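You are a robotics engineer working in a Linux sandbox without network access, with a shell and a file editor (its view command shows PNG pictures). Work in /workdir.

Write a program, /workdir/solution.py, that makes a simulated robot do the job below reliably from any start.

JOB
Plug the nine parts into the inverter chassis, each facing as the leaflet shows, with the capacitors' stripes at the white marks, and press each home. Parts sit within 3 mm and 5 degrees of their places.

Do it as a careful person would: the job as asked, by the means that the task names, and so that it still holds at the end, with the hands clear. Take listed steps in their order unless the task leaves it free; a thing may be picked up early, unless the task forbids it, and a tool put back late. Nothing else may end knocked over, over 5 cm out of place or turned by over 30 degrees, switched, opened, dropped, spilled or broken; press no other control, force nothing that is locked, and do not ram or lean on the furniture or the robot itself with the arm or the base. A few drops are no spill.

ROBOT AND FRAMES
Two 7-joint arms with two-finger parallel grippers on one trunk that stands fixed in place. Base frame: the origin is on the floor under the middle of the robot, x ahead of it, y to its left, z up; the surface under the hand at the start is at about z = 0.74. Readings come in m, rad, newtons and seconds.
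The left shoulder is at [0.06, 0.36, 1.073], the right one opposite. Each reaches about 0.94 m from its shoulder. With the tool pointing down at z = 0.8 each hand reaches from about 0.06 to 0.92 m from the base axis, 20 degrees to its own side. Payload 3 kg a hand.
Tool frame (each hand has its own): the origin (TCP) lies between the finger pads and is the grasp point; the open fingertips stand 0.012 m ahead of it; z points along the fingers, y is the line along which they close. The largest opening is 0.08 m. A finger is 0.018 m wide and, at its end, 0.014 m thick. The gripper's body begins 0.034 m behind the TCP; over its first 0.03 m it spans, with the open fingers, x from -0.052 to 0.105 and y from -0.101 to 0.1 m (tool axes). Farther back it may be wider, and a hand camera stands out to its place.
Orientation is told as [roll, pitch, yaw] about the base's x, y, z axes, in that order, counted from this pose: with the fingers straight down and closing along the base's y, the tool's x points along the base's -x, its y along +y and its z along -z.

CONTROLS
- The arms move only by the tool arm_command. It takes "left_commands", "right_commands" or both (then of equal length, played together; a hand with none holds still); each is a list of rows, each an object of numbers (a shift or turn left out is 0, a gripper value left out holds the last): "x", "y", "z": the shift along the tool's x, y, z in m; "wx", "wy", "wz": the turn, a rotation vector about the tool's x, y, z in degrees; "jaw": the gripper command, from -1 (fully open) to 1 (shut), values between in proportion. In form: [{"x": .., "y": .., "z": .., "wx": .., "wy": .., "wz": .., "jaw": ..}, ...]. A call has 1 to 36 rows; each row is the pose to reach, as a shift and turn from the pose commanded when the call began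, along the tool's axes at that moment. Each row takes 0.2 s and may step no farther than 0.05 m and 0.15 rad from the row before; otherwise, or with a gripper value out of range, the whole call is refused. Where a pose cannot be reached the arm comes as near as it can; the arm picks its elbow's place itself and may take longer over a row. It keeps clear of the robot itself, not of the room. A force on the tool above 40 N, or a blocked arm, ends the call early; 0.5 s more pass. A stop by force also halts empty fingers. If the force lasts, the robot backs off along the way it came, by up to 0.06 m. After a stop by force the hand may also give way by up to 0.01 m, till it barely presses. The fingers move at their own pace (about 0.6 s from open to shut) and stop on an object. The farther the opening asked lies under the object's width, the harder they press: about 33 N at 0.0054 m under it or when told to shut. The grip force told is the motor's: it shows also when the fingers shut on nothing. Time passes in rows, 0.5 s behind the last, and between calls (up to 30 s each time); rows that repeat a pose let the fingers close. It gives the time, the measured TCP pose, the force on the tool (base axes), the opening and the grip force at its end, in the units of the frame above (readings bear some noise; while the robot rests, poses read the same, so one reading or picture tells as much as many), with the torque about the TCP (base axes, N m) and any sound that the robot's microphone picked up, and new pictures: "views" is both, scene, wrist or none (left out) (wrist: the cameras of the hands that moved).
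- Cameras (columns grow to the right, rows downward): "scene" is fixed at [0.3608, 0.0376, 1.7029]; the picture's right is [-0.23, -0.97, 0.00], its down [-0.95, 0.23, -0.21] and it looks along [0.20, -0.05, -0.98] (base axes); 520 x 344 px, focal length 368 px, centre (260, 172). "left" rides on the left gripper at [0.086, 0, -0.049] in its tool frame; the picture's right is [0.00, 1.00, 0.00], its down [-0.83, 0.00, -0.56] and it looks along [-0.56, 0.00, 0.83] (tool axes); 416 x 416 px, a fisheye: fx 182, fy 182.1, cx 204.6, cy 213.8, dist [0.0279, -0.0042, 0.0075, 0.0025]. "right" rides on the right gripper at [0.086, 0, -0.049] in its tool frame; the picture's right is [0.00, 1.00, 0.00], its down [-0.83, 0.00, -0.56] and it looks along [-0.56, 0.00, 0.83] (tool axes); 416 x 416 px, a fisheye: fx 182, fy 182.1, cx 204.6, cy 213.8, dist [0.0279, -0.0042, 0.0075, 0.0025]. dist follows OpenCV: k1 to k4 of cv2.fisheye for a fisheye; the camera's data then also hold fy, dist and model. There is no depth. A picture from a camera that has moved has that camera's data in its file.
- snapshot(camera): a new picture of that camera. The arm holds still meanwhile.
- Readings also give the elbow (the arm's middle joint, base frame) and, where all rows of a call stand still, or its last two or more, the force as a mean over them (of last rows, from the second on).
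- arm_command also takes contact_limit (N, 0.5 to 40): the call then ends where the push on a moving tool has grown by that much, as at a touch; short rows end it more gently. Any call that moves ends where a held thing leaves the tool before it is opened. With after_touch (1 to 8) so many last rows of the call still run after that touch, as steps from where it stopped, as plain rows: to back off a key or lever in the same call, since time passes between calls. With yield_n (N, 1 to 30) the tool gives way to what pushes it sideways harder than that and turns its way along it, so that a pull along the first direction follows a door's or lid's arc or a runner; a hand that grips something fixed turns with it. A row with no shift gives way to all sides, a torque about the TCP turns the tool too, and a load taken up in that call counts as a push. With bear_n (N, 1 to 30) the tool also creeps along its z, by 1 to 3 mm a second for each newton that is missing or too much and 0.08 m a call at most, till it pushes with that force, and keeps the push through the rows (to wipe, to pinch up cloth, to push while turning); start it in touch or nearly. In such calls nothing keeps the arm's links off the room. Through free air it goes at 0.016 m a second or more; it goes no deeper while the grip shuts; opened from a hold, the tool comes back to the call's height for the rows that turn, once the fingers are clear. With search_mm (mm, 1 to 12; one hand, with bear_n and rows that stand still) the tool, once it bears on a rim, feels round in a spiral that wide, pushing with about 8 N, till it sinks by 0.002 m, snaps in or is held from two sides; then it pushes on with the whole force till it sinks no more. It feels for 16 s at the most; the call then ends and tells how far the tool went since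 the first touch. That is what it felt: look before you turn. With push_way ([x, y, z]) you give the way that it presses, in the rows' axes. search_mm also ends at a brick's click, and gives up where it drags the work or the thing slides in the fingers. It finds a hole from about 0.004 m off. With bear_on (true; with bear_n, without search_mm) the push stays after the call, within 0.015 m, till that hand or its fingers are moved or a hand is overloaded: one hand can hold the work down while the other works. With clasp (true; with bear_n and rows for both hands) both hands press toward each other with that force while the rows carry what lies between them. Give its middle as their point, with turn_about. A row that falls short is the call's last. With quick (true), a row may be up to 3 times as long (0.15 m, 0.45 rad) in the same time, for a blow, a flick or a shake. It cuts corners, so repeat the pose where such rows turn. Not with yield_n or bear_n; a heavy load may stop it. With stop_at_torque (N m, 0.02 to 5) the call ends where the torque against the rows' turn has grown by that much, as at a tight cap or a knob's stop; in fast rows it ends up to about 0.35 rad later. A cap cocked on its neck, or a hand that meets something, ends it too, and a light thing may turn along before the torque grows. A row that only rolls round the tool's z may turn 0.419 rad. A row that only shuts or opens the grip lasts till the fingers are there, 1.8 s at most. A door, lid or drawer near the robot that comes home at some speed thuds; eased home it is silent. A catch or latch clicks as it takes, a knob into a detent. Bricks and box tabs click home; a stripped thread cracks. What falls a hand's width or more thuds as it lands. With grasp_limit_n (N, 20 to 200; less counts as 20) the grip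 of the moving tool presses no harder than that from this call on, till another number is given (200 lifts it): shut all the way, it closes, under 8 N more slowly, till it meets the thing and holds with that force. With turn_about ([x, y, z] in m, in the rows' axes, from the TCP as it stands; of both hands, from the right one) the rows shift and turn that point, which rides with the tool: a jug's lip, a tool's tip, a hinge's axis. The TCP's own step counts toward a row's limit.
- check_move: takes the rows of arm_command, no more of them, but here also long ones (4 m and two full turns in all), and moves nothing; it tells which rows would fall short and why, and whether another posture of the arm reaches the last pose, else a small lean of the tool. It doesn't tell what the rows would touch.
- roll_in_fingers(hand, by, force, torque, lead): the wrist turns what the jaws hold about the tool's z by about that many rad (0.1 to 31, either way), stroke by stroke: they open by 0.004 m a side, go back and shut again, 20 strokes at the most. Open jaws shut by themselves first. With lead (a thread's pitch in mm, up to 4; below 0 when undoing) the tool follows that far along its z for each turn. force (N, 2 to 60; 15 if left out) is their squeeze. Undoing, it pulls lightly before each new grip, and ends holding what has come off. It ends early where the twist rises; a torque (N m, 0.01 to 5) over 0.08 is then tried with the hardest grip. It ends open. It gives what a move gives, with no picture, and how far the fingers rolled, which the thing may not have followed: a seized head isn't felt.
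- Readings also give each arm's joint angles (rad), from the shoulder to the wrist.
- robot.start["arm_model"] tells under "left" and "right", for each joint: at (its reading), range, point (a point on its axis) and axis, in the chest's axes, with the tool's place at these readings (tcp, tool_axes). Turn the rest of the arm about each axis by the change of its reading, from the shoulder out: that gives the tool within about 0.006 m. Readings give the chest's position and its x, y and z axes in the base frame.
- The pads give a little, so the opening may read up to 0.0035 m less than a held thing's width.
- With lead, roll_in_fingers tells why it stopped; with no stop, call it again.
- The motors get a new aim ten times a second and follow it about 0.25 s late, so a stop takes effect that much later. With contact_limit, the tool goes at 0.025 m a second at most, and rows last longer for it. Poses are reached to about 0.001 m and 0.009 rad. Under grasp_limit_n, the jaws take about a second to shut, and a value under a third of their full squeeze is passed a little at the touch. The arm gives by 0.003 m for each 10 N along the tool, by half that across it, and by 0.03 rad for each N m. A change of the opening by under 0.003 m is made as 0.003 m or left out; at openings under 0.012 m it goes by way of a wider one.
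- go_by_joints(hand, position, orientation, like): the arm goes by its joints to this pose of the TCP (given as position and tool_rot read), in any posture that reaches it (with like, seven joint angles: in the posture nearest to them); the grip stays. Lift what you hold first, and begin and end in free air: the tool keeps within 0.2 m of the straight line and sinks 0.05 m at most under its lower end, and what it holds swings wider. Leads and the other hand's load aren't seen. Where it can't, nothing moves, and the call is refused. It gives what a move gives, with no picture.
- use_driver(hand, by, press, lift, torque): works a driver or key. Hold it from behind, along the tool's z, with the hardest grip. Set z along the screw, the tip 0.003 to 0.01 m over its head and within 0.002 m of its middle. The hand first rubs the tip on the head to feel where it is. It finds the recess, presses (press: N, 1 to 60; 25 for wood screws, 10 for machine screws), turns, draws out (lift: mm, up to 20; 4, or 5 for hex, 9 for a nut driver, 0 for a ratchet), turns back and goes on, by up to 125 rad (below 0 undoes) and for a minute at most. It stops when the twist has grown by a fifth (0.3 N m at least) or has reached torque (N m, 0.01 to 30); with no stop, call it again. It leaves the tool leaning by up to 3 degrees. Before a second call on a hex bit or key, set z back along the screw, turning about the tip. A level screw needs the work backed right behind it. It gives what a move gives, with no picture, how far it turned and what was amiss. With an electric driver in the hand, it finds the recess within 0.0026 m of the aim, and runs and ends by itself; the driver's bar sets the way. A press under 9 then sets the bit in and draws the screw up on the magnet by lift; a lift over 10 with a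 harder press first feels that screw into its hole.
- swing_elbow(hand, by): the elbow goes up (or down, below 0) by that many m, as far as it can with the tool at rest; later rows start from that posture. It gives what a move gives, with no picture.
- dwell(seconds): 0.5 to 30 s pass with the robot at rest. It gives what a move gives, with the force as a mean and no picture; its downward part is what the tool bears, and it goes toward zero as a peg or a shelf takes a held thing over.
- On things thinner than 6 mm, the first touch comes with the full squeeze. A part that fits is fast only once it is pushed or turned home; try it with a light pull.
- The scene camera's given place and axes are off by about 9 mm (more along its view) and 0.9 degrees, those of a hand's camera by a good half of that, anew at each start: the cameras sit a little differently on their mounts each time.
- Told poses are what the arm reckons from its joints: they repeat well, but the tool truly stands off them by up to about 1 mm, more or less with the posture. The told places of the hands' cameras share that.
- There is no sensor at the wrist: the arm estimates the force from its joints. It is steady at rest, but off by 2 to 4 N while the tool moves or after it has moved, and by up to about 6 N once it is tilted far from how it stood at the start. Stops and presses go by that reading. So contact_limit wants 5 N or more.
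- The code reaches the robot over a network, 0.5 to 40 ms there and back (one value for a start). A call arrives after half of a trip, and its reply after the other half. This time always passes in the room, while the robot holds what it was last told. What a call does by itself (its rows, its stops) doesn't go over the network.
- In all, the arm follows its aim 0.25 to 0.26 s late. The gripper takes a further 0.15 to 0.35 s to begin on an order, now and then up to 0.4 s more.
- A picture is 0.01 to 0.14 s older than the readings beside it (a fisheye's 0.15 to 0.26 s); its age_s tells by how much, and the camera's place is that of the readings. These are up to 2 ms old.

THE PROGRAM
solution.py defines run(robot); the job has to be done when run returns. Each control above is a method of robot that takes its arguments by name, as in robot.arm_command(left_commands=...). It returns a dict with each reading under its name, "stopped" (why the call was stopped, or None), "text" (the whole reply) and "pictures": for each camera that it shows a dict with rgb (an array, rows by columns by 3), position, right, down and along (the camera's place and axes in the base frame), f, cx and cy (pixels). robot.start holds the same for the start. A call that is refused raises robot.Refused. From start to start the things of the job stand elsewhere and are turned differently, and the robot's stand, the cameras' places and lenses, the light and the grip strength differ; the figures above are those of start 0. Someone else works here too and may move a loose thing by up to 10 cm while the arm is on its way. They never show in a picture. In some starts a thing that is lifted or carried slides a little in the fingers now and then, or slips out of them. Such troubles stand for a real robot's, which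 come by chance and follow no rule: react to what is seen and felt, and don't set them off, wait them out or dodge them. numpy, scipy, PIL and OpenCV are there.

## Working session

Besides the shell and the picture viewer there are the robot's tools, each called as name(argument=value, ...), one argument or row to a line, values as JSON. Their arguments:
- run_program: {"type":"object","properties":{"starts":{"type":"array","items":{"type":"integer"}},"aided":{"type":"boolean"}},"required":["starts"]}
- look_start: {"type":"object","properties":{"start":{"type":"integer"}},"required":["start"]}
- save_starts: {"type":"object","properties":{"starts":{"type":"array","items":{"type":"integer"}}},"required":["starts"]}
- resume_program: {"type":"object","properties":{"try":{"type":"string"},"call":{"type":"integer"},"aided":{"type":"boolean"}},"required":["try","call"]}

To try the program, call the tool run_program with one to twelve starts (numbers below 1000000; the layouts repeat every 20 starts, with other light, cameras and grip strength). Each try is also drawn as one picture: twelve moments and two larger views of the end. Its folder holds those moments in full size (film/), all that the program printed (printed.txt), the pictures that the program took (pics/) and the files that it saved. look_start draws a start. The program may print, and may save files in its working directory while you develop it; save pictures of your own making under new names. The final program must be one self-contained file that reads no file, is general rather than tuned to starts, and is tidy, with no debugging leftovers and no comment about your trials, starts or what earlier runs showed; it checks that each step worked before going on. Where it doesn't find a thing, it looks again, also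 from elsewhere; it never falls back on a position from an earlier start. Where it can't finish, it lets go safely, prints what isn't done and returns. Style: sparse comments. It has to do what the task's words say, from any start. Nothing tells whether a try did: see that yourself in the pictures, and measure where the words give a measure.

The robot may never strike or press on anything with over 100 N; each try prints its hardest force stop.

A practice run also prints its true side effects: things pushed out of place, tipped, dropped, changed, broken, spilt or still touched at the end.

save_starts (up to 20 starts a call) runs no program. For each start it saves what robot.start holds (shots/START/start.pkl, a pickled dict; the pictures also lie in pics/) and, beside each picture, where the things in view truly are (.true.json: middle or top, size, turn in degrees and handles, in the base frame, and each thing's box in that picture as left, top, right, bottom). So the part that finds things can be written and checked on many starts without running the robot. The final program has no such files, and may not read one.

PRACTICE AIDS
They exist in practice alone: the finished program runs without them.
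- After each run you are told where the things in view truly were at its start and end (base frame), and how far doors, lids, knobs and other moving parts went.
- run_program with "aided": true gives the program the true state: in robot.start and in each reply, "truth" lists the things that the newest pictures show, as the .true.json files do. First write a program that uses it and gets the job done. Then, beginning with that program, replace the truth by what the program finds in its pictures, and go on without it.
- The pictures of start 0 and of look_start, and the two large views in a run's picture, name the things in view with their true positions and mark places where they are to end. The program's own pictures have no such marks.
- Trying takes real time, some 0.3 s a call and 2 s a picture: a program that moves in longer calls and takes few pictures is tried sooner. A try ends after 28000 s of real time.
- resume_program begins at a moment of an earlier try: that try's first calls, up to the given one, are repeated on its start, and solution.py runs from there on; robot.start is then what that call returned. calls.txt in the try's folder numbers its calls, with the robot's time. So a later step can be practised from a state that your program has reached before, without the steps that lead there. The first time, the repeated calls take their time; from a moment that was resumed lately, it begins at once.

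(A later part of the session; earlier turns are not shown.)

```bash
cd /workdir && cat src/h_job.py src/c_vision.py
```

```text
# ---------------------------------------------------------------- the job

MOST_STEPS = 28


class Job:
    def __init__(self, robot):
        self.scene = Scene()
        self.hands = Hands(robot, self.scene)
        self.finder = Finder(self.hands)
        self.orderly = True

    def choose(self, part, homeward=True):
        """The best plan that an arm can follow."""
        planner = Planner(self.scene, self.hands.arms, part)
        for plan in itertools.islice(iter(lambda: planner.best(homeward), None), 16):
            arm, pick, place = plan.arm, part.pose @ plan.grasp, plan.goal @ plan.grasp
            stations = [] if part.held else [pick.shifted(0.08 * UP), pick]
            self.hands.give_way(arm)
            note("plan", part.name, plan.arm.side, plan.cost, plan.grasp.p, 180 - pick.tilt, 180 - place.tilt, plan.width * 1000, plan.opening * 1000, plan.base and plan.base.name, plan.goal.p, plan.goal.R[2].round(1), "ROUGH" * plan.rough)  # DEV
            if arm.can_follow(stations + [pick.shifted(0.08 * UP), place.shifted(0.07 * UP), place]):
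                return plan
            planner.out_of_reach.append((arm, place if part.held or arm.can_follow(stations) else pick))
        raise Trouble("there is no way to take it and bring it on")

    def fetch(self, part):
        """Takes a part in the fingers; gives the plan that it was taken for."""
        hands = self.hands
        for _ in range(3):
            plan, before = self.choose(part), part.pose
            arm = plan.arm
            hands.travel(arm, part.pose @ plan.grasp, plan.opening)
            view = hands.look(arm)
            part.failed_grasps.append(plan.grasp)
            self.finder.check(part.base, view)
            self.finder.check(part, view)
            if part.pose.is_near(before, 3.5 * MM, 6):
                break
            part.failed_grasps.pop()
        target = part.pose @ plan.grasp
        arm.move([hands.above(arm, target, arm.width, self.scene.relief()), target], within=1.2 * MM, contact_limit=12)
        arm.set_jaws(0)
        note("grip", arm.width * 1000, target.twist_to(arm.pose), arm.reading("wrist_force"))  # DEV
        if not -(plan.width / 2 if plan.rough else 2.5 * MM) < arm.width - plan.width < 1.5 * MM:
            raise Trouble("the fingers didn't close on it as planned")
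        part.base, part.seat = arm, plan.grasp.nudged(target.twist_to(arm.pose) * (1, 0, 1, 0, 1, 0)).inverse()
        part.width, part.undisturbed = arm.width, False
        return plan

    def line_up(self, part, plan):
        """Brings a held part over its goal and measures both; changes the plan if it no longer serves."""
        scene, arm = self.scene, part.base
        for _ in range(4):
            before = plan.goal @ part.seat.inverse()
            sabotage(self, part, before)  # DEV
            self.hands.travel(arm, before)
            view = self.hands.look(arm)
            if abs(arm.width - part.width) > 3 * MM:
                raise Trouble("it has left its place in the fingers")
            self.finder.check(plan.base, view)
            scene.track_held(part, view)
            if not plan.is_clear(part.seat.inverse(), scene.relief(part), -0.5 * MM):
                plan = self.choose(part)
            if before.is_near(plan.goal @ part.seat.inverse(), 4 * MM, 5):
                break
        return plan

    def lower(self, part, plan, yaw=0.0):
        """Sets a held part on the table, or presses it into its nest or socket; true if it got there."""
        arm, aim = part.base, plan.goal @ flat(0, 0, 0, yaw) @ part.seat.inverse()
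        part.stages[plan.stage] += plan.base is not self.scene.chassis
        arm.move([aim.shifted(15 * MM * UP)], within=MM, contact_limit=12)
        if plan.base is None:
            arm.follow([aim], contact_limit=8)
            return True
        snapped = arm.press(30 if plan.base is self.scene.chassis else 9, search_mm=4)
        note("plug", part.name, snapped, plan.goal.twist_to(part.pose))  # DEV
        return snapped if plan.base is self.scene.chassis else abs(plan.goal.local(part.pose.p)[2]) < 1.5 * MM

    def reseat(self, part, plan):
        """Squares up a held part that already stands in its socket and presses it; true if it is home."""
        arm = part.base
        arm.follow([Pose(part.pose.p, plan.goal.R) @ part.seat.inverse()], contact_limit=12)
        part.reseats += part.pressed
        return arm.press(30, search_mm=2) or part.pressed or part.vain_pulls > 0

    def draw_out(self, part):
        """Frees a held part that stands deep in its socket, or lets go of it if the chassis would come along."""
        arm, chassis = part.base, self.scene.chassis
        if np.linalg.norm(chassis.pose(part.socket.p) - part.pose.p) < 5 * MM and not arm.pull():
            part.put(part.pose, chassis)
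            part.vain_pulls += 1
            arm.set_jaws(arm.width + SPARE)
            raise Trouble("it holds fast in its socket, but may not sit as it should")

    def release(self, part, plan):
        """Lets go, lifts the hand and looks whether the part stays as it was put."""
        scene, arm = self.scene, part.base
        part.put(part.pose if plan.base is None else plan.goal, plan.base)
        part.pressed = plan.base is scene.chassis
        part.failed_grasps, self.finder.leeway = [], 0.0
        arm.set_jaws(plan.opening)
        arm.move([self.hands.above(arm, arm.pose, arm.width, scene.relief())])
        if plan.rough:
            raise Trouble("it has been laid aside and may have settled any way")
        view = self.hands.look(arm)
        self.finder.check(plan.base, view)
        self.finder.check(part, view)

    def deliver(self, part, plan):
        if plan.base is self.scene.chassis and plan.goal.is_near(part.pose, 9 * MM, 12) and self.reseat(part, plan):
            return self.release(part, plan)
        part.pressed = False
        self.draw_out(part)
        for yaw in (0, 0, 3.5, -3.5) if plan.base is self.scene.chassis else (0, 0):
            plan = self.line_up(part, plan)
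            if self.lower(part, plan, yaw):
                return self.release(part, plan)
            self.draw_out(part)
        return self.set_down(part)

    def set_down(self, part):
        plan = self.line_up(part, self.choose(part, homeward=False))
        if not self.lower(part, plan):
            raise Trouble("it doesn't go back in its nest")
        self.release(part, plan)

    def is_home(self, part):
        return (part.pressed and part.known and part.base is self.scene.chassis
                and part.socket.is_near(part.seat, 3 * MM, 5 if part.reseats else 3.5))

    def regroup(self, part):
        """After a mishap: gets the hands clear and looks at how things stand."""
        place = part.centre if part.known else self.scene.chassis.pose.p if self.scene.chassis.known else part.last_seen
        for arm in self.hands.arms:
            self.hands.withdraw(arm)
        self.finder.review(place, [part])

    def attempt(self, name, step, *arguments):
        """Runs a step; whatever goes wrong in it is told, and the result is false."""
        try:
            step(*arguments)
        except Exception as trouble:
            print(f"{name}: {trouble}")
            note("TROUBLE", name, trouble, "" if isinstance(trouble, Trouble) else "BUG " + traceback.format_exc())  # DEV
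            return False
        return True

    def advance(self, part):
        """Brings a part one step on: home if it can, else to a handier place."""
        for other in self.scene.parts:
            if other.held and other is not part:
                self.set_down(other)
        if self.finder.search(part, self.finder.examine_part, []):
            self.deliver(part, self.choose(part) if part.held else self.fetch(part))

    def needs_work(self, part):
        """True for a part that isn't home, unless there is no more hope of getting it there."""
        hopeless = (part.missing or self.scene.chassis.missing or part.vain_pulls > 1
                    or part.pressed and part.reseats > 1)
        return not hopeless and not self.is_home(part)

    def install(self, part):
        while part.steps < MOST_STEPS and (self.needs_work(part) or not self.orderly):
            part.steps += 1
            self.orderly = self.attempt(part.name, self.advance if self.orderly else self.regroup, part)

    def work(self):
        scene = self.scene
        if not any(self.attempt("first look", self.finder.survey) for _ in range(3)):
            return
        while any(part.steps < MOST_STEPS and self.needs_work(part) for part in scene.parts):
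            for part in scene.parts:
                self.install(part)
            if scene.chassis.known:
                self.orderly = self.attempt("last look", self.finder.review, scene.chassis.pose.p, scene.parts)

    def clear_away(self, arm):
        self.hands.withdraw(arm)
        for part in self.scene.load(arm):
            self.set_down(part)
        self.hands.travel(arm, arm.rest_pose)

    def finish(self):
        for arm in self.hands.arms:
            any(self.attempt(f"{arm.side} hand", self.clear_away, arm) for _ in range(3))
        missing = [part.name for part in self.scene.parts if not self.is_home(part)]
        print("Not done: " + ", ".join(missing) if missing else "All nine parts are home.")


def run(robot):
    job = Job(robot)
    job.work()
    job.finish()


# ---------------------------------------------------------------- pictures

class View:
    """One picture, with the camera's told pose and a correction of it."""

    def __init__(self, picture, mount, hand):
        u, _, vt = np.linalg.svd(np.c_[picture["right"], picture["down"], picture["along"]])
        self.told, self.mount, self.own = Pose(picture["position"], u @ vt), mount, np.zeros(6)
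        self.focal = np.array([picture["f"], picture["fy"]])
        self.middle = np.array([picture["cx"], picture["cy"]], float)
        self.bend = np.array(picture["dist"], float)
        self.rgb = np.array(picture["rgb"], np.float32)
        self.hand = hand

    @property
    def pose(self):
        return self.told.nudged(self.mount + self.own)

    def stretch(self, angle):
        square = angle * angle
        k1, k2, k3, k4 = self.bend.tolist()
        return 1 + square * (k1 + square * (k2 + square * (k3 + square * k4)))

    def image_of(self, q):
        r = np.hypot(q[..., 0], q[..., 1]) + 1e-12
        angle = np.minimum(np.arctan2(r, q[..., 2]), 1.5)
        return self.middle + self.focal * q[..., :2] * (angle * self.stretch(angle) / r)[..., None]

    def project(self, points):
        return self.image_of(self.pose.local(points))

    def rays(self, pixels):
        m = (pixels - self.middle) / self.focal
        r = angle = np.linalg.norm(m, axis=-1) + 1e-12
        for _ in range(6):
            angle = r / self.stretch(np.minimum(angle, 1.3))
        return np.c_[m * (np.sin(angle) / r)[:, None], np.cos(angle)] @ self.pose.R.T

    def covers(self, pixels):
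        size = np.array(self.rgb.shape[1::-1])
        return np.linalg.norm(pixels - size / 2, axis=-1) < size[0] / 2 - 8

    def read(self, pixels, how=cv2.INTER_LINEAR):
        listed = pixels.reshape(-1, 2).astype(np.float32)
        rows = np.resize(listed, (len(listed) // 1024 + 1, 1024, 2))
        values = cv2.remap(self.rgb, rows, None, how, borderMode=cv2.BORDER_REPLICATE)
        return values.reshape(-1, 3)[:len(listed)].reshape(pixels.shape[:-1] + (3,))

    def balance(self, bodies):
        """Scales the colours so that the bare table has its palette colour."""
        pixels = np.mgrid[:self.rgb.shape[1]:7, :self.rgb.shape[0]:7].reshape(2, -1).T.astype(float)
        rays = self.rays(pixels)
        depth, _, colour, _ = cast(bodies + [self.hand], self.pose.p, rays)
        x, y, _ = (self.pose.p + rays * depth[:, None]).T
        samples = self.read(pixels[(colour == TABLE) & self.covers(pixels) & (x > 0.25) & (x < 0.78) & (abs(y) < 0.7)])
        if len(samples) > 20:
            tints = unit(samples)
            misfit = np.linalg.norm(tints - np.median(tints, axis=0), axis=1)
            self.rgb *= PALETTE[TABLE] / np.median(samples[misfit <= np.median(misfit)], axis=0)
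        return self


# ---------------------------------------------------------------- searching by colour

HUES = np.array([[0.707, -0.707, 0.0], [0.408, 0.408, -0.816]]).T


def colour_fit(rgb):
    """Log likelihood of each palette colour, in sun or shade."""
    def beyond(value, low, high):
        return value - np.clip(value, low, high)

    light = np.maximum(rgb.mean(-1, keepdims=True), 0) + 6
    chroma, hues = np.linalg.norm(PALETTE @ HUES, axis=1), unit(PALETTE @ HUES + 1e-6)
    along, across = rgb @ HUES @ hues.T / light, rgb @ HUES @ (hues[:, ::-1] * (1, -1)).T / light
    grain = 0.012 + 0.04 * SATURATIONS[:, 1] + 1.3 / light
    misfit = ((beyond(along, *SATURATIONS.T) / grain) ** 2 + (across / grain) ** 2
              + (beyond(np.log(light), *np.log(LIGHTS.T)) / 0.2) ** 2
              + (beyond(along * light, -99, 1.2 * chroma + 12) / 8) ** 2)
    volume = (np.ptp(SATURATIONS, axis=1) + 2.5 * grain) * 2.5 * grain * (np.ptp(np.log(LIGHTS), axis=1) + 0.5)
    fits = np.log(np.exp(-0.5 * misfit) / volume + 0.25)
    fits[..., BLACK] = fits[..., [BLACK, TRAY]].max(-1)
    return fits


class Evidence:
    """How much better each colour explains the pixels round a place than the known bodies do."""

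    def __init__(self, view, bodies, centre, radius, most=110):
        self.view, self.camera = view, view.pose
        half = min(1.3 * view.focal[0] * radius / np.linalg.norm(centre - self.camera.p), 208)
        self.size = min(most, int(2 * half) + 2)
        self.step = 2 * half / self.size
        self.corner = np.clip(view.project(centre), half, 416 - half) - half
        pixels = self.corner + np.indices((self.size, self.size)).transpose(1, 2, 0) * self.step
        self.rays = view.rays(pixels.reshape(-1, 2))
        self.depth, _, self.colour, _ = cast(bodies + [view.hand], self.camera.p, self.rays)
        fits, nearby = colour_fit(view.read(pixels)), self.nearby(self.colour)
        gain = np.clip(fits - np.where(nearby, fits, -9).max(2, keepdims=True), -3, 3)
        blind = nearby[..., HAND] | ~view.covers(pixels)
        blind[[0, -1]] = blind[:, [0, -1]] = True
        gain[blind] = 0
        self.gain, self.blind = gain.reshape(-1, len(PALETTE)), blind.ravel()

    def nearby(self, colour):
        return ndimage.maximum_filter(colour.reshape(self.size, -1, 1) == np.arange(len(PALETTE)), (3, 3, 1))

    def cells(self, q):
        cell = np.clip((self.view.image_of(q) - self.corner) / self.step + 0.5, 0, self.size - 1).astype(int)
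        return cell[..., 0] * self.size + cell[..., 1]

    def score(self, skin, places, turns):
        """Summed gain of a coloured skin at each of many poses."""
        points, normals, areas, colours = skin
        places, turns = np.float32(self.camera.local(places)), np.float32(turns.transpose(0, 2, 1) @ self.camera.R)
        q = np.float32(points) @ turns + places[:, None]
        distance = np.sqrt(np.einsum("npk,npk->np", q, q))
        shown = np.maximum(-np.einsum("npk,npk->np", np.float32(normals) @ turns, q), 0) / distance ** 3
        cells = self.cells(q)
        shown *= self.depth[cells] > distance - 2 * MM
        return (shown * self.gain[cells, colours]) @ areas * self.view.focal[0] ** 2

    def gains(self, shape, pose, blurred=False):
        """The gain of each pixel that a body at this pose would fill; if blurred, with any colour next to it."""
        depth, _, colour, _ = cast([(shape, pose)], self.camera.p, self.rays)
        filled = (depth < 9) & (depth < self.depth + MM) & ~self.blind
        if blurred:
            nearby = self.nearby(np.where(filled, colour, self.colour)).reshape(self.gain.shape)
            return np.where(nearby, self.gain, -3).max(1)[filled] * self.step ** 2
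        return self.gain[filled, colour[filled]] * self.step ** 2


def climb(evidence, skin, poses, spread, axes=np.eye(3), keep=5, rounds=8):
    """The best few unlike poses among those given, improved by random steps along the axes, with their scores."""
    middle = skin[0].mean(0)
    skin = (skin[0] - middle,) + skin[1:]

    def judge(places, turns):
        some = 200000 // len(skin[0])
        return np.concatenate([sum(e.score(skin, places[k:k + some], turns[k:k + some]) for e in evidence)
                               for k in range(0, len(places), some)])

    places, turns = poses[0] + poses[1] @ middle, poses[1]
    scores, found = judge(places, turns), []
    dice = np.random.default_rng(0)
    while len(found) < keep and scores.max() > -np.inf:
        place, facing = places[scores.argmax()], turns[scores.argmax()]
        scores[((turns * facing).sum((1, 2)) > 2.6) & (np.linalg.norm(places - place, axis=1) < 0.05)] = -np.inf
        for k in range(rounds):
            steps = dice.normal(size=(48, 6)) * spread * 0.75 ** k * (dice.random((48, 6)) < 0.7)
            steps[0] = 0
            tried = place + steps[:, :3] @ axes.T, turn(steps[:, 3:] @ axes.T) @ facing
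            merits = judge(*tried)
            place, facing = (t[merits.argmax()] for t in tried)
        found.append((merits.max(), Pose(place - facing @ middle, facing)))
    return sorted(found, key=lambda f: -f[0])


# ---------------------------------------------------------------- fitting models to edges

def shaded(colour, normal):
    return PALETTE[colour] * (0.55 + 0.45 * np.clip(normal[:, 2:], -0.4, 1))


class Edges:
    """Points on the edges of a body that a view should show, and where it does show them."""

    def __init__(self, view, shape, pose, others, spacing):
        camera = view.pose
        facing = np.einsum("esk,ek->es", shape.sides, pose.local(camera.p) - shape.ends[:, 0]) > 0
        sharp = (shape.sides[:, 0] * shape.sides[:, 1]).sum(1) < 0.75
        used = np.flatnonzero((facing[:, 0] != facing[:, 1]) | (facing.all(1) & sharp))
        ends = view.project(pose(shape.ends[used]))
        count = (np.linalg.norm(ends[:, 1] - ends[:, 0], axis=1) / spacing + 0.5).astype(int)
        edge = np.repeat(used, count)
        share = (np.arange(len(edge)) - np.repeat(np.cumsum(count) - count, count) + 0.5) / np.repeat(count, count)
        run = shape.ends[edge, 1] - shape.ends[edge, 0]
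        points = shape.ends[edge, 0] + run * share[:, None]
        world = pose(points)
        pixels = view.project(world)
        along = unit(view.project(pose(points + run * 1e-3)) - pixels)
        across = along[:, ::-1] * (1, -1)
        distance = np.linalg.norm(world - camera.p, axis=1)

        bodies = [(shape, pose)] + others + [view.hand]
        steps = np.array([-0.15, 0.15, -1.6, 1.6])[:, None, None]
        hits = cast(bodies, camera.p, view.rays((pixels + steps * across).reshape(-1, 2)))
        depth, which, colour = (h.reshape(4, -1) for h in hits[:3])
        tone = shaded(hits[2], hits[3]).reshape(4, -1, 3)
        keep = view.covers(pixels) & (depth[:2] > distance - 0.8 * MM).all(0) & (which[:2] == 0).any(0)
        keep &= (colour != HAND).all(0) & (which >= 0).all(0)
        keep &= np.linalg.norm(tone[1] - tone[0], axis=1) > 18
        uneven = np.where(np.linalg.norm(unit(tone[1]) - unit(tone[0]), axis=1) > 0.12, 1.4, 1)[:, None]
        contrasts = np.stack([tone[1] * k - tone[0] / k for k in (1, uneven, 1 / uneven)], axis=1)
        crowded = (abs(tone[2:] - tone[:2]).max((0, 2)) > 25)
        self.trust = np.where(colour[0] == colour[1], 0.4, 1.0)[keep] * np.where(crowded, 0.25, 1.0)[keep]
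        self.view, self.points, self.contrasts = view, points[keep], contrasts[keep]
        self.edge, self.share = edge[keep], share[keep]  # DEV
        self.along, self.across = along[keep], across[keep]
        self.outward = (self.slopes(pose)[0][:, :3] * (self.points - shape.centre)).sum(1)

    def search(self, pose, reach):
        """Finds each edge across its line; where the hues differ, either side may be in sun or in shade."""
        view = self.view
        pixels = view.project(pose(self.points))
        steps = np.arange(-reach - 1, reach + 1.01, 0.5)
        line = pixels[:, None] + steps[:, None] * self.across[:, None]
        profile = sum(view.read(line + k * self.along[:, None], how=cv2.INTER_CUBIC) for k in (-1, 0, 1)) / 3
        change = profile[:, 2:] - profile[:, :-2]
        slope = unit(self.contrasts) @ change.transpose(0, 2, 1)
        before, here, after = slope[..., :-2], slope[..., 1:-1], slope[..., 2:]
        likeness = here / (np.linalg.norm(change[:, None, 1:-1], axis=3) + 2)
        merit = np.sqrt(np.maximum(here, 0)) * likeness ** 2 * np.exp(-0.5 * (steps[2:-2] / reach) ** 2)
        merit *= ((here >= before) & (here > after)) * np.array([[1], [0.7], [0.7]])
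        peak = (np.arange(len(merit)),) + np.unravel_index(merit.reshape(len(merit), -1).argmax(1), merit.shape[1:])
        bulge = np.minimum(before[peak] - 2 * here[peak] + after[peak], -1e-6)
        offset = steps[2:-2][peak[2]] + np.clip(0.25 * (before[peak] - after[peak]) / bulge, -0.3, 0.3)
        self.found = pixels + offset[:, None] * self.across
        contrast = self.contrasts[peak[:2]]
        self.strength = np.clip(here[peak] / (3 + 0.08 * np.linalg.norm(contrast, axis=1)), 0, 1) ** 2 * (merit[peak] > 0)
        self.swelling = np.c_[np.sign(contrast.sum(1)), self.outward]

    def misses(self, pose):
        return ((self.view.project(pose(self.points)) - self.found) * self.across).sum(1)

    def slopes(self, pose):
        """Change of the misses with a twist of the body and with one of the camera."""
        camera = self.view.pose
        q = camera.local(pose(self.points))
        base = self.view.image_of(q)
        g = np.stack([((self.view.image_of(q + e * 1e-6) - base) * self.across).sum(1) for e in np.eye(3)], 1) * 1e6
        h = g @ camera.R.T @ pose.R
        return np.c_[h, np.cross(self.points, h)], -np.c_[g, np.cross(q, g)]

    def weights(self, misses, scale):
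        return self.trust * self.strength / (1 + (misses / scale) ** 2) ** 2


def spreads(shift, degrees):
    return np.r_[np.broadcast_to(shift, 3) * MM, np.radians(np.broadcast_to(degrees, 3))] + 1e-7


def fit(shape, start, views, others, spread, reaches, axes=None, roll=0.0, calibrate=False):
    """The share of a body's edges that the views show at the best pose near start, and that pose.

    The spread tells how far the pose may be off, along the body's axes or the given ones, and roll how
    many degrees more about its own z. Glare and errors of size are allowed for. To calibrate, the views'
    mount and own poses are corrected as well.
    """
    small = shape.radius < 0.06
    frame_turn = np.kron(np.eye(2), np.eye(3) if axes is None else axes.T @ start.R)
    belief = np.r_[spread, 0.5, 0.015 if small else 1e-4]
    if calibrate:
        belief = np.r_[belief, spreads((5, 5, 9), 0.6), np.tile(spreads(0.4, 0.06), len(views))]
    stiffness = np.diag(belief ** -2)
    stiffness[:6, :6] = np.linalg.inv(frame_turn.T * spread ** 2 @ frame_turn + np.diag(spreads(0, UP * roll) ** 2))
    pose, swell, support = start, np.zeros(2), 0.0
    for reach in reaches:
        edges = [Edges(view, shape, pose, others, 2.0 if small else 4.0) for view in views]
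        seen = [(k, e) for k, e in enumerate(edges) if len(e.points) > 2]
        if not seen:
            return 0.0, start
        for _, e in seen:
            e.search(pose, reach)
        for scale in (0.7, 0.5):
            state = np.r_[start.twist_to(pose), swell]
            if calibrate:
                state = np.r_[state, views[0].mount, np.concatenate([view.own for view in views])]
            normal, pull = stiffness.copy(), -stiffness @ state
            for k, e in seen:
                misses = e.misses(pose) + e.swelling @ swell
                slopes = np.zeros((len(misses), len(state)))
                slopes[:, :6], camera = e.slopes(pose)
                slopes[:, 6:8] = e.swelling
                if calibrate:
                    slopes[:, 8:14] = slopes[:, 14 + 6 * k:20 + 6 * k] = camera
                weights = e.weights(misses, reach * scale) / 0.7 ** 2
                normal += slopes.T @ (slopes * weights[:, None])
                pull -= slopes.T @ (weights * misses)
            step = np.linalg.solve(normal, pull)
            pose, swell = pose.nudged(step[:6]), swell + step[6:8]
            if calibrate:
                views[0].mount += step[8:14]
                for view, own in zip(views, step[14:].reshape(-1, 6)):
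                    view.own += own
        support = (sum(e.weights(e.misses(pose) + e.swelling @ swell, 1.5).sum() for _, e in seen)
                   / (sum(e.trust.sum() for _, e in seen) + 3))
    return support, pose
```

```bash
cd /workdir && cat t16.py t17.py t18.py t15.py dev.py brief.py; python3 t16.py cl 015_start54
```

```text
# clutter maps over a top-down mosaic
exec(open('/workdir/dev.py').read())
ims=[]
for r in sys.argv[2:]:
    L=load_run(r); c=L['views'][18]; st=dict(c['state'])
    for n in ('green terminal block','control module'): st[n]=(None,None)
    sc=scene_of(st,c['tool']); views=[view_of(L,k,sc) for k in range(18)]
    spots=np.c_[GRID.reshape(-1,2),np.full(GRID.size//2,TABLE_TOP)]
    pics=[];votes=0;seen=0
    for v in views:
        px=v.project(spots); ok=v.covers(px)&(np.linalg.norm(spots-v.pose.p,axis=1)<0.6); rgb=v.read(px); f=colour_fit(rgb)
        pics.append(np.where(ok[:,None],rgb,np.nan)); votes=votes+(ok&(f[:,TABLE]>f[:,[HAND,WHITE,METAL]].max(1)+2)); seen=seen+ok
    im=np.nan_to_num(np.nanmedian(pics,0)).reshape(GRID.shape[:2]+(3,)).clip(0,255).astype(np.uint8)
    sc.map_clutter(views)
    for lev,col in((0.001,(255,255,0)),(0.05,(255,128,0)),(0.15,(255,0,0))):
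        cs,_=cv2.findContours(np.uint8(sc.clutter>lev),cv2.RETR_LIST,cv2.CHAIN_APPROX_NONE); cv2.drawContours(im,cs,-1,col,1)
    vv=cv2.applyColorMap(np.uint8(np.clip(votes.reshape(GRID.shape[:2])*40,0,255)),cv2.COLORMAP_VIRIDIS)[...,::-1]
    a=np.ascontiguousarray(im[::-1,::-1]); cv2.putText(a,r,(4,230),0,.5,(255,255,255),1)
    ims+= [a,vv[::-1,::-1]]
sheet('/workdir/v/'+sys.argv[1]+'.png',ims,4)
exec(open('/workdir/dev.py').read())
for d in sorted(glob.glob('runs/01[5-7]_*')+glob.glob('runs/02[234]_*')):
    r=d[5:]
    try: L=load_run(r)
    except Exception as e: print(r,e); continue
    c=L['views'][18]; st=dict(c['state'])
    if 'green terminal block' not in st: continue
    later=L['views'][24]['state']
    for n in ('green terminal block','control module'): st[n]=(None,None)
    sc=scene_of(st,c['tool']); views=[view_of(L,k,sc) for k in range(18)]
    sc.map_clutter(views)
    s2=scene_of(later,L['views'][24]['tool'])
    dist=ndimage.distance_transform_edt(Relief(s2.bodies()[:-1]).exact[2::4,2::4]<TABLE_TOP+MM)*CELL
    g=s2.T['green terminal block']
    print(r,'gap to clutter %.3f'%dist[sc.clutter>0].min(),'to 5cm %.3f'%dist[sc.clutter>0.05].min(),'bare m2 %.2f'%((sc.clutter==0).sum()*CELL**2), 'green %.3f'%(np.linalg.norm(GRID-g.centre[:2],axis=2)[sc.clutter>0].min() if g.known else 9))
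    del L,views
# halo statistics at every close identification
exec(open('/workdir/dev.py').read())
import re
def halo(sc,part,pose,views):
    out=[];own=[]
    for v in views:
        e=Evidence(v,sc.bodies(part),pose(part.shape.centre),part.shape.radius+0.015,70)
        depth=cast([(part.shape,pose)],e.camera.p,e.rays)[0].reshape(e.size,-1)<9
        d=ndimage.distance_transform_edt(~depth).ravel()
        ring=(d>2.5)&(d<8)&~e.blind
        out.append(e.gain[ring].max(1)>1.5); own.append(e.gain[ring][:,[part.colour,METAL,WHITE]].max(1)>0.5)
    a,b=np.concatenate(out),np.concatenate(own)
    return a.mean() if len(a) else -1, b.mean() if len(b) else -1
for d in sys.argv[1:]:
    r=d[5:]
    try: L=load_run(r)
    except Exception as e: continue
    lines=open(d+'/notes.txt').read().splitlines()
    n=0
    for i,l in enumerate(lines):
        m=re.match(r'\s*[\d.]+ v(\d+) track (.*?) ([\d.]+) (-?[\d.]+) \[',l)
        if not m or ' match ' not in lines[i-1]: continue
        k,name=int(m[1]),m[2]
        ok=any(' found ' in x and f' v{k} ' in x for x in lines[i:i+9])
        n+=not ok
        if not ok and n>14: continue
        c=L['views'][k]; sc=scene_of(c['state'],c['tool'],L); p=sc.T[name]
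        if not p.known: continue
        views=[view_of(L,j,sc) for j in (k-2,k-1,k)]
        pose=sc.match_part(p,views,p.centre)[1] if not ok else None
        if ok:
            c2=L['views'][k+1]; s2=scene_of(c2['state'],c2['tool']); pose=s2.T[name].pose if s2.T[name].known else p.pose
        print('OK ' if ok else 'no ',r,k,name.replace(' ','_'),m[3],m[4],'halo %.2f %.2f'%halo(sc,p,pose,views),pose(p.shape.centre).round(3),flush=True)
    del L
exec(open('/workdir/dev.py').read())
L=load_run('024_start98')
def sight(ks):
    c=L['views'][ks[-1]]; st=dict(c['state']); st['fuse']=(None,None)
    sc=scene_of(st,c['tool'],L); views=[view_of(L,k,sc) for k in ks]
    f=Finder.__new__(Finder); f.scene=sc; p=sc.T['fuse']; p.last_seen=np.array([0.5774,0.0415,0.8206])
    for pose in f.sightings(p,views): print(ks, pose(p.shape.centre).round(3), round(sc.presence(p,pose,views),2))
for ks in ([100,101,102],[103,104,105],[106,107,108]): sight(ks)
im=np.uint8(np.clip(L['clutter']/0.28*255*2,0,255)); im=cv2.applyColorMap(im,cv2.COLORMAP_JET)[...,::-1].copy()
for x,y in [(0.776,0.547),(0.603,0.548)]:
    cv2.circle(im,(int((y+0.8)/CELL),int((x-0.14)/CELL)),3,(255,255,255),-1)
save('/workdir/v/cl.png',cv2.resize(im[::-1,::-1],None,fx=3,fy=3))
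import glob,pickle,json,time,os,sys
exec(''.join(open(f).read() for f in sorted(glob.glob('/workdir/src/[a-z]_*.py'))))
from lib import save
def truth_of(n):
    T={}
    for c in('scene','left','right'):
        for t in json.load(open(f'/workdir/shots/{n}/pics/000_{c}.true.json'))['things']: T[(t['name'],tuple(t['centre']))]=t
    return list(T.values())
def overlay(v,sh,pose,others,size=350,pad=1.15,gamma=.7):
    e=Edges(v,sh,pose,others,1.5); px=v.project(pose(e.points)); al=v.project(pose(sh.corners)); c=(al.min(0)+al.max(0))/2; h=np.ptp(al,axis=0).max()/2*pad; s=size/2/h
    M=np.array([[s,0,size/2-s*c[0]],[0,s,size/2-s*c[1]]]); im=cv2.warpAffine(v.rgb,M,(size,size),flags=cv2.INTER_CUBIC)
    im=np.clip(255*(np.maximum(im,0)/np.percentile(im,99.5))**gamma,0,255).astype(np.uint8)
    for p in px@M[:,:2].T+M[:,2]: cv2.circle(im,(int(round(p[0])),int(round(p[1]))),1 if size>500 else 0,(0,255,255),-1)
    return im
def sheet(path,ims,cols):
    ims=list(ims)
    while len(ims)%cols: ims.append(np.zeros_like(ims[0]))
    save(path,np.vstack([np.hstack(ims[r:r+cols]) for r in range(0,len(ims),cols)]))
wrap=lambda a:(a+180)%360-180
QUIET=True
def load_run(name):
    d=glob.glob(f'/workdir/runs/{name}*')[0]; L=pickle.load(open(d+'/log.pkl','rb')); L['dir']=d; return L
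def scene_of(state,tool=None,L=None):
    sc=Scene(); T={t.name:t for t in [sc.chassis]+sc.trays+sc.parts}
    for n,(b,seat) in state.items():
        T[n].seat=seat and Pose(*seat); T[n].base=T.get(b)
        if b in('left','right'): T[n].seat=Pose(*tool)@T[n].seat
    if L is not None: sc.clutter=L['clutter']
    sc.T=T; return sc
def view_of(L,k,sc=None):
    c=L['views'][k]; v=View(c,L['mounts'][c['side']].copy(),(Shape(fingers(c['width'],1.5)+PALM),Pose(*c['tool'])))
    return v.balance((sc or scene_of(c['state'],c['tool'])).bodies())
import sys,glob,re
for r in sys.argv[1:]:
    for d in sorted(glob.glob(f'/workdir/runs/{r}*')):
        try: lines=open(d+'/notes.txt').read().splitlines()
        except Exception as e: print(e); continue
        print('==',d.split('/')[-1],lines[-1][7:40])
        for l in lines:
            w=l.split(); k=w[2]; show=False
            nums=[float(x) for x in re.findall(r'-?\d+\.\d+',' '.join(w[3:]))]
            if k in('TROUBLE','refused','found','EVENT'): show=True
            elif k=='calibrate': show=nums[0]<0.55
            elif k=='miss': show=max(map(abs,nums[:3]))>2.5 or max(map(abs,nums[3:]))>1.5
            elif k=='check': show='every row' not in l
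            elif k=='plan': show=' chassis ' not in l or nums[0]>7
            elif k=='press': show='snap' not in l
            elif k=='plug': show='True' not in l or max(map(abs,nums[:3]))>2.2 or max(map(abs,nums[3:6]))>2.5
            elif k=='nest': show=-0.6<nums[0]<0.5
            elif k=='held': show=nums[0]<0.5 or max(map(abs,nums[1:4]))>2 or max(map(abs,nums[4:7]))>3.5
            elif k=='track':
                if 'chassis' in l or 'tray' in l: show=nums[0]<0.54 or nums[1]<0.3 or (max(map(abs,nums[2:5]))>3.2)
                else: show=nums[0]<0.6 or nums[0]+nums[1]<1.0 or max(map(abs,nums[2:5]))>2.2 or max(map(abs,nums[5:8]))>3
            if show: print(l[7:190])/workdir/t16.py:13: RuntimeWarning: All-NaN slice encountered
  im=np.nan_to_num(np.nanmedian(pics,0)).reshape(GRID.shape[:2]+(3,)).clip(0,255).astype(np.uint8)
```

View /workdir/v/cl.png

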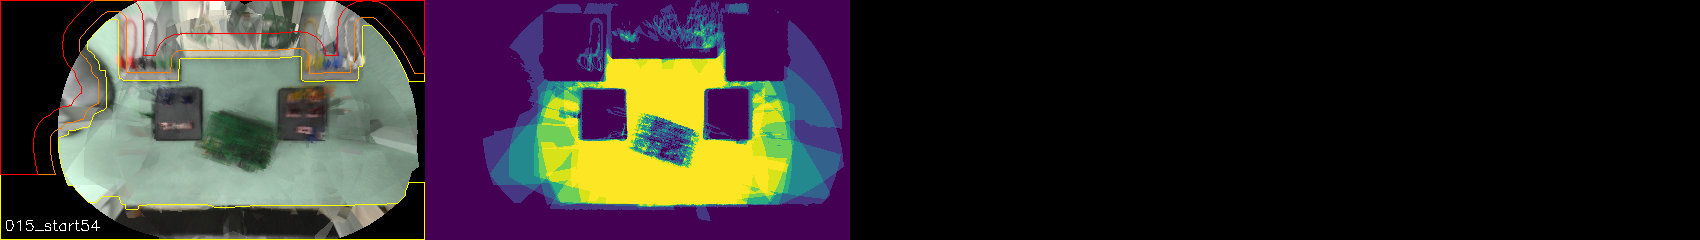

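```bash
cd /workdir && head -50 runs/015_start54/notes.txt | cut -c1-170
```

```text
   4.4 v6 calibrate 0.68 [0.73, 0.7, 0.66, 0.67, 0.63] [1.3 1.1 -2.9 | -0.80 0.18 0.39] [0.5381, -0.0574, 0.7807] 71.55 0.33
   7.6 v11 calibrate 0.79 [0.84, 0.85, 0.76, 0.73, 0.72] [0.9 -3.8 2.4 | -0.00 -0.26 0.45] [0.5387, -0.0578, 0.7807] 71.48 0.22
  10.3 v14 track capacitor tray 0.67 1.00 [2.5 1.2 0.6 | -0.10 -0.01 0.30] 
  10.3 v14 nest fuse 0.89
  10.4 v14 nest green terminal block -0.98
  10.4 v14 nest first capacitor 0.92
  10.4 v14 nest second capacitor 0.94
  12.7 v17 track module tray 0.78 1.00 [-0.7 1.4 0.6 | 0.11 -0.05 -1.43] 
  12.7 v17 nest orange terminal block 0.98
  12.8 v17 nest control module -0.85
  12.8 v17 nest first driver card 0.77
  12.9 v17 nest second driver card 0.87
  13.0 v17 nest relay 0.99
  14.7 v17 seeds green terminal block [[0.5945, 0.2214, 0.7619], [0.634, 0.286, 0.748], [0.83, 0.238, 0.748], [0.834, 0.198, 0.748], [0.542, -0.01, 0.7888]]
  15.7 v17 match green terminal block [(-1244, 138, 82), (-1288, 175, 173), (-1834, 46, 90), (-2250, 127, 95), (-2367, 81, 10), (-2069, 116, 87), (-2113, 120, 101), (-284
  16.4 v17 match green terminal block [(4260, 166, 1), (3143, -13, 178), (2777, -103, 150), (2725, -103, 150), (4062, -15, 0), (2934, 165, 176), (1833, -140, 154), (2004,
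  17.0 v17 match green terminal block [(450, 1, 164), (406, 0, 116), (392, -176, 112), (329, -177, 62), (316, 161, 79), (426, 174, 103), (297, -72, 98), (250, 179, 88)]
  17.6 v17 match green terminal block [(343, 23, 113), (314, -154, 116), (217, 35, 109), (258, -157, 107), (277, 172, 155), (136, 172, 23), (167, -5, 7), (114, 68, 117)]
  18.3 v17 match green terminal block [(-44, 139, 104), (-14, 14, 103), (-50, 128, 110), (-28, -136, 77), (-20, -49, 115), (-52, -176, 83), (-25, 42, 81), (-41, 72, 84)]
  19.4 v20 match green terminal block [(9253, -14, 1), (7858, 166, 1), (4986, 164, 175), (5400, -16, 179), (5088, -14, 179), (4958, -104, 89), (5144, 60, 89), (4052, -167
  19.5 v20 track green terminal block 0.80 0.92 [-0.0 0.0 0.0 | 0.00 0.01 0.01] 
  19.5 v20 found green terminal block [0.6341, 0.2815, 0.755] -14.43 0.99
  20.1 v20 seeds control module [[0.5797, -0.3006, 0.76], [0.546, -0.326, 0.7538], [0.582, -0.334, 0.7538], [0.798, -0.39, 0.768], [0.798, -0.418, 0.768]]
  21.8 v20 match control module [(1932, 159, 89), (184, 25, 99), (1689, 106, 39), (973, -77, 38), (308, 109, 96), (94, 39, 84), (-599, -48, 82), (-410, -131, 99), (-11682
  23.3 v20 match control module [(19377, 178, 1), (19381, 178, 1), (19374, 178, 0), (19384, 178, 1), (19357, 178, 0), (10753, 177, 21), (9904, -2, 2), (9562, -2, 1)]
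  24.8 v20 match control module [(19260, 178, 1), (11122, -2, 2), (19238, 178, 0), (11192, -2, 1), (5742, -6, 34), (5985, -4, 49), (5339, -21, 31), (5556, 8, 40)]
  26.1 v20 match control module [(1544, 152, 83), (1524, -89, 75), (1576, -133, 76), (1297, -91, 95), (1449, 27, 80), (1163, 165, 92), (1230, 107, 86), (1221, 177, 91)]
  27.3 v20 match control module [(1507, -115, 85), (1535, -92, 29), (1434, 99, 85), (1327, 97, 103), (1461, -121, 108), (1390, 47, 93), (1444, 44, 112), (1468, -111, 88)]
  29.1 v23 match control module [(6938, -178, 61), (7058, 160, 50), (6759, -167, 48), (4749, 0, 47), (4488, -175, 83), (4446, -27, 28), (3941, 13, 42), (3231, -147, 90)]
  29.2 v23 track control module 0.33 0.78 [0.1 -0.0 0.2 | 0.17 0.39 1.24] 
  30.6 v26 match control module [(6371, 133, 56), (6141, 110, 27), (6736, 97, 12), (6861, 95, 77), (6497, 83, 51), (6234, -94, 41), (6525, 115, 105), (6423, 114, 28)]
  30.7 v26 track control module 0.22 0.96 [-0.5 -0.0 0.1 | -1.09 0.70 -0.93] 
  31.2 v26 plan fuse left 4.15 [-0.0005, 0.0, 0.0095] 10.01 9.96 13.20 23.20 chassis [0.5215, -0.1279, 0.7924] 0.04
  31.2 v26 check 15 every row is in reach
  31.5 v27 track capacitor tray 0.69 1.00 [-1.5 0.1 0.2 | -0.21 -0.04 0.08] 
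  31.7 v27 track fuse 0.79 0.86 [0.6 -1.0 -0.0 | -0.01 0.23 0.05] 
  31.7 v27 grip 12.60 [0.1 -0.1 0.4 | -0.26 0.21 -0.14] [0.5, -1.7, 1.9]
  32.1 v28 track chassis 0.79 0.72 [0.6 0.3 -0.6 | 0.07 -0.01 0.11] 
  32.3 v28 held fuse 0.67 [0.1 -0.6 0.3 | -0.00 -0.18 -0.02] 0.67 [0.1 -0.6 0.3 | -0.00 -0.18 -0.02] [0.67, 0.58, 0.39, 0.35, 0.13, 0.26]
  32.3 v28 press 30 189.40 snap [-0.3, -0.6, 3.6] stopped in row 6 (left hand): it sank and bears again, or is held from two sides; the commanded pose is now the measured
  32.3 v28 plug fuse True [-0.6 0.5 -0.4 | -0.30 0.55 0.10]
  32.7 v29 track chassis 0.79 0.72 [-0.2 0.6 -0.4 | 0.04 -0.01 -0.05] 
  32.9 v29 track fuse 0.75 0.94 [0.4 0.0 -0.0 | 0.01 0.37 -0.03] 
  35.0 v29 plan green terminal block left 1.94 [0.0, 0.0003, 0.027] 5.94 4.96 22.00 32.00 chassis [0.5595, -0.1571, 0.7809] 0.05
  35.0 v29 check 9 every row is in reach
  35.2 v30 track green terminal block 0.71 0.98 [-0.1 0.3 -0.0 | -0.24 0.09 -0.42] 
  35.2 v30 grip 21.60 [-0.3 -0.2 -0.2 | -0.16 -0.12 -0.18] [0.2, -3.5, 1.6]
  35.7 v31 track chassis 0.76 0.84 [-0.2 0.8 -0.4 | 0.14 -0.05 0.41] 
  35.9 v31 held green terminal block 0.69 [-0.7 0.2 0.7 | 0.01 1.59 0.02] 0.69 [-0.7 0.2 0.7 | 0.01 1.59 0.02] [0.69, 0.59, 0.33, 0.19, 0.59, 0.12]
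  35.9 v31 press 30 216.20 snap [1.5, -1.2, 0.8] stopped in row 6 (left hand): it sank and bears again, or is held from two sides; the commanded pose is now the measured 
```

```bash
cd /workdir && grep -n -E "fuse" runs/024_start98/notes.txt | grep -v " match " | cut -c1-190 | head -70
```

```text
4:  10.3 v14 nest fuse 0.88
35:  31.0 v23 plan fuse left 3.20 [-0.0, 0.0, 0.0095] 0.36 0.02 13.20 23.20 chassis [0.5862, -0.0064, 0.7924] [0.0, -0.0, 1.0] 
38:  31.5 v24 track fuse 0.76 0.76 [-0.4 -0.8 0.0 | 0.00 -0.06 -0.03] 
40:  31.6 v24 EVENT sabotage fuse 0.48 [0.5684, 0.1, 0.8198]
41:  31.6 v24 TROUBLE fuse sabotage 
42:  31.6 v24 EVENT dropped fuse [0.5774, 0.0415, 0.8206]
45:  33.3 v27 seeds fuse [[0.5774, 0.0415, 0.8206], [0.574, 0.102, 0.748], [0.774, 0.118, 0.748], [0.77, -0.178, 0.748], [0.762, -0.01, 0.748]]
52:  39.6 v30 track fuse 0.43 0.92 [-0.1 0.2 -0.3 | 0.09 -0.86 -0.06] 
53:  39.9 v30 seeds fuse [[0.5774, 0.0415, 0.8206], [0.566, 0.094, 0.748], [0.766, 0.158, 0.748], [0.498, 0.046, 0.7883], [0.762, 0.054, 0.748]]
60:  47.4 v33 track fuse 0.29 0.27 [-0.3 -0.1 0.1 | 0.16 -0.90 1.28] 
61:  47.6 v33 seeds fuse [[0.5774, 0.0415, 0.8206], [0.806, 0.114, 0.748], [0.81, 0.138, 0.748], [0.814, 0.234, 0.748], [0.754, 0.23, 0.748]]
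68:  54.3 v36 track fuse 0.40 0.90 [0.2 -0.2 0.7 | 0.19 -0.78 0.06] 
69:  54.6 v36 seeds fuse [[0.5774, 0.0415, 0.8206], [0.826, 0.178, 0.748], [0.814, 0.234, 0.748], [0.818, 0.27, 0.748], [0.75, 0.234, 0.748]]
76:  62.2 v39 track fuse 0.41 0.99 [-0.0 0.0 0.0 | -0.21 0.30 -0.09] 
77:  62.5 v39 seeds fuse [[0.5774, 0.0415, 0.8206], [0.83, 0.186, 0.748], [0.818, 0.266, 0.748], [0.81, 0.234, 0.748], [0.738, 0.234, 0.748]]
83:  68.5 v42 seeds fuse [[0.5774, 0.0415, 0.8206], [0.822, 0.158, 0.748], [0.734, 0.234, 0.748], [0.814, 0.262, 0.748], [0.566, 0.094, 0.748]]
90:  74.6 v45 track fuse 0.34 0.99 [-0.0 0.2 0.0 | 0.13 0.29 0.64] 
91:  74.8 v45 seeds fuse [[0.5774, 0.0415, 0.8206], [0.826, 0.174, 0.748], [0.81, 0.234, 0.748], [0.822, 0.266, 0.748], [0.738, 0.234, 0.748]]
98:  81.1 v48 track fuse 0.36 0.99 [-0.3 0.6 0.7 | -0.21 1.31 0.70] 
99:  81.3 v48 seeds fuse [[0.5774, 0.0415, 0.8206], [0.83, 0.186, 0.748], [0.822, 0.266, 0.748], [0.738, 0.234, 0.748], [0.806, 0.234, 0.748]]
106:  88.2 v51 track fuse 0.41 0.91 [0.0 0.2 0.1 | -0.55 0.74 -0.84] 
107:  88.4 v51 seeds fuse [[0.5774, 0.0415, 0.8206], [0.57, 0.098, 0.748], [0.498, 0.042, 0.7883], [0.806, 0.122, 0.748], [0.658, 0.194, 0.805]]
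114:  95.8 v54 track fuse 0.35 0.99 [-0.0 -0.2 0.0 | -0.07 0.47 0.01] 
115:  96.1 v54 seeds fuse [[0.5774, 0.0415, 0.8206], [0.734, 0.234, 0.748], [0.818, 0.266, 0.748], [0.826, 0.186, 0.748], [0.818, 0.234, 0.748]]
121: 102.1 v57 seeds fuse [[0.5774, 0.0415, 0.8206], [0.794, -0.202, 0.748], [0.738, -0.258, 0.748], [0.79, -0.126, 0.748], [0.822, 0.114, 0.748]]
128: 107.2 v60 track fuse 0.25 0.84 [-0.0 -0.0 -0.0 | 0.08 1.11 1.80] 
129: 107.4 v60 seeds fuse [[0.5774, 0.0415, 0.8206], [0.83, -0.218, 0.748], [0.746, -0.254, 0.748], [0.874, -0.114, 0.748], [0.842, -0.146, 0.748]]
136: 113.3 v63 track fuse 0.24 0.62 [0.2 0.2 0.0 | 0.11 -0.30 -0.25] 
137: 113.5 v63 seeds fuse [[0.5774, 0.0415, 0.8206], [0.742, -0.254, 0.748], [0.822, -0.154, 0.748], [0.826, -0.214, 0.748], [0.878, -0.158, 0.748]]
144: 118.7 v66 track fuse 0.25 0.99 [-0.1 0.4 -0.3 | 0.09 -1.08 -0.65] 
145: 118.9 v66 seeds fuse [[0.5774, 0.0415, 0.8206], [0.742, -0.254, 0.748], [0.858, -0.154, 0.748], [0.81, -0.138, 0.748], [0.726, -0.354, 0.7505]]
152: 124.4 v69 track fuse 0.15 0.86 [-0.7 0.8 -0.3 | -0.10 2.04 -2.48] 
153: 124.6 v69 seeds fuse [[0.5774, 0.0415, 0.8206], [0.81, -0.154, 0.748], [0.854, -0.15, 0.748], [0.75, -0.254, 0.748], [0.85, -0.242, 0.748]]
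159: 129.4 v72 seeds fuse [[0.5774, 0.0415, 0.8206], [0.57, 0.094, 0.748], [0.818, 0.114, 0.748], [0.814, 0.294, 0.748], [0.722, 0.334, 0.748]]
166: 134.2 v75 track fuse 0.44 0.99 [0.1 0.0 0.0 | -0.72 0.01 -0.29] 
167: 134.4 v75 seeds fuse [[0.5774, 0.0415, 0.8206], [0.818, 0.29, 0.748], [0.822, 0.234, 0.748], [0.722, 0.286, 0.748], [0.742, 0.47, 0.748]]
174: 139.7 v78 track fuse 0.38 0.99 [0.1 0.6 0.3 | 0.33 -0.38 1.17] 
175: 140.0 v78 seeds fuse [[0.5774, 0.0415, 0.8206], [0.818, 0.29, 0.748], [0.822, 0.234, 0.748], [0.722, 0.294, 0.748], [0.742, 0.47, 0.748]]
182: 145.8 v81 track fuse 0.29 0.99 [0.1 0.0 -0.2 | 0.08 -0.41 -0.17] 
183: 146.0 v81 seeds fuse [[0.5774, 0.0415, 0.8206], [0.826, 0.134, 0.748], [0.826, 0.246, 0.748], [0.822, 0.206, 0.748], [0.858, 0.186, 0.748]]
190: 152.0 v84 track fuse 0.39 0.99 [-0.0 0.4 0.1 | 0.12 -1.11 0.49] 
191: 152.2 v84 seeds fuse [[0.5774, 0.0415, 0.8206], [0.83, 0.214, 0.748], [0.83, 0.122, 0.748], [0.874, 0.206, 0.748], [0.814, 0.294, 0.748]]
197: 157.5 v87 seeds fuse [[0.5774, 0.0415, 0.8206], [0.81, -0.122, 0.748], [0.726, -0.262, 0.748], [0.842, 0.106, 0.748], [0.726, -0.306, 0.7505]]
204: 162.2 v90 track fuse 0.24 0.99 [-0.0 -0.2 -0.2 | 0.07 0.54 -0.84] 
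205: 162.4 v90 seeds fuse [[0.5774, 0.0415, 0.8206], [0.742, -0.254, 0.748], [0.842, -0.154, 0.748], [0.81, -0.138, 0.748], [0.726, -0.394, 0.7505]]
212: 168.4 v93 track fuse 0.20 0.91 [0.0 0.1 0.7 | 0.04 0.50 0.10] 
213: 168.6 v93 seeds fuse [[0.5774, 0.0415, 0.8206], [0.814, -0.154, 0.748], [0.882, -0.146, 0.748], [0.742, -0.254, 0.748], [0.87, -0.242, 0.748]]
220: 174.5 v96 track fuse 0.25 0.99 [-0.3 -0.3 0.1 | -0.16 -0.69 -0.28] 
221: 174.7 v96 seeds fuse [[0.5774, 0.0415, 0.8206], [0.818, -0.15, 0.748], [0.75, -0.254, 0.748], [0.818, -0.27, 0.768], [0.846, -0.058, 0.768]]
228: 181.3 v99 track fuse 0.35 1.00 [0.2 0.2 -0.5 | 0.04 0.73 0.33] 
229: 181.6 v99 seeds fuse [[0.5774, 0.0415, 0.8206], [0.826, 0.122, 0.748], [0.826, 0.222, 0.748], [0.89, 0.198, 0.748], [0.862, -0.094, 0.748]]
235: 187.3 v102 seeds fuse [[0.5774, 0.0415, 0.8206], [0.742, 0.478, 0.748], [0.67, 0.498, 0.748], [0.57, 0.594, 0.748], [0.602, 0.542, 0.748]]
242: 194.1 v105 track fuse 0.29 0.59 [-0.2 0.0 0.2 | 0.01 0.39 0.20] 
243: 194.3 v105 seeds fuse [[0.5774, 0.0415, 0.8206], [0.738, 0.47, 0.748], [0.782, 0.486, 0.748], [0.846, 0.562, 0.748], [0.822, 0.546, 0.748]]
250: 200.5 v108 track fuse 0.00 0.00 [0.0 0.0 0.0 | 0.00 0.00 0.00] 
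251: 200.7 v108 seeds fuse [[0.5774, 0.0415, 0.8206], [0.55, 0.198, 0.761], [0.562, 0.274, 0.7625], [0.534, 0.278, 0.7529], [0.886, 0.214, 0.748]]
257: 205.1 v108 TROUBLE fuse the left arm stopped in row 16 (left hand): the force on the tool passed its limit at 40 N (the readings are from after the stop); the commanded pose is now the 
259: 206.1 v111 seeds fuse [[0.5774, 0.0415, 0.8206], [0.574, 0.102, 0.748], [0.83, 0.114, 0.748], [0.81, -0.11, 0.748], [0.722, 0.31, 0.748]]
266: 211.7 v114 track fuse 0.25 1.00 [-0.2 0.3 0.4 | 0.13 -0.37 1.03] 
267: 211.9 v114 seeds fuse [[0.5774, 0.0415, 0.8206], [0.83, 0.122, 0.748], [0.83, 0.21, 0.748], [0.574, 0.102, 0.748], [0.814, 0.298, 0.748]]
274: 217.7 v117 track fuse 0.25 0.99 [-0.0 -0.1 0.0 | -0.09 0.10 -0.12] 
275: 218.0 v117 seeds fuse [[0.5774, 0.0415, 0.8206], [0.83, 0.13, 0.748], [0.83, 0.246, 0.748], [0.83, 0.202, 0.748], [0.886, 0.202, 0.748]]
282: 223.9 v120 track fuse 0.23 1.00 [-0.1 0.0 0.2 | -0.68 0.47 -0.72] 
283: 224.1 v120 seeds fuse [[0.5774, 0.0415, 0.8206], [0.83, 0.13, 0.748], [0.826, 0.262, 0.748], [0.83, 0.242, 0.748], [0.826, 0.202, 0.748]]
290: 230.2 v123 track fuse 0.29 0.85 [-0.4 0.8 -0.9 | 0.34 2.32 1.73] 
291: 230.4 v123 seeds fuse [[0.5774, 0.0415, 0.8206], [0.818, -0.158, 0.748], [0.874, -0.138, 0.748], [0.87, -0.19, 0.748], [0.778, -0.25, 0.748]]
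297: 235.7 v126 seeds fuse [[0.5774, 0.0415, 0.8206], [0.826, 0.134, 0.748], [0.574, 0.098, 0.748], [0.81, 0.294, 0.748], [0.822, 0.262, 0.748]]
304: 241.3 v129 track fuse 0.58 0.84 [0.2 -0.4 -0.4 | 0.07 -1.05 -0.04] 
305: 241.3 v129 found fuse [0.5707, 0.098, 0.7485] -135.75 0.51
306: 241.8 v129 plan fuse left 4.53 [-0.0025, 0.0, 0.0095] 10.51 9.96 13.20 23.20 chassis [0.5864, -0.0054, 0.7936] [-0.0, -0.0, 1.0] 
```

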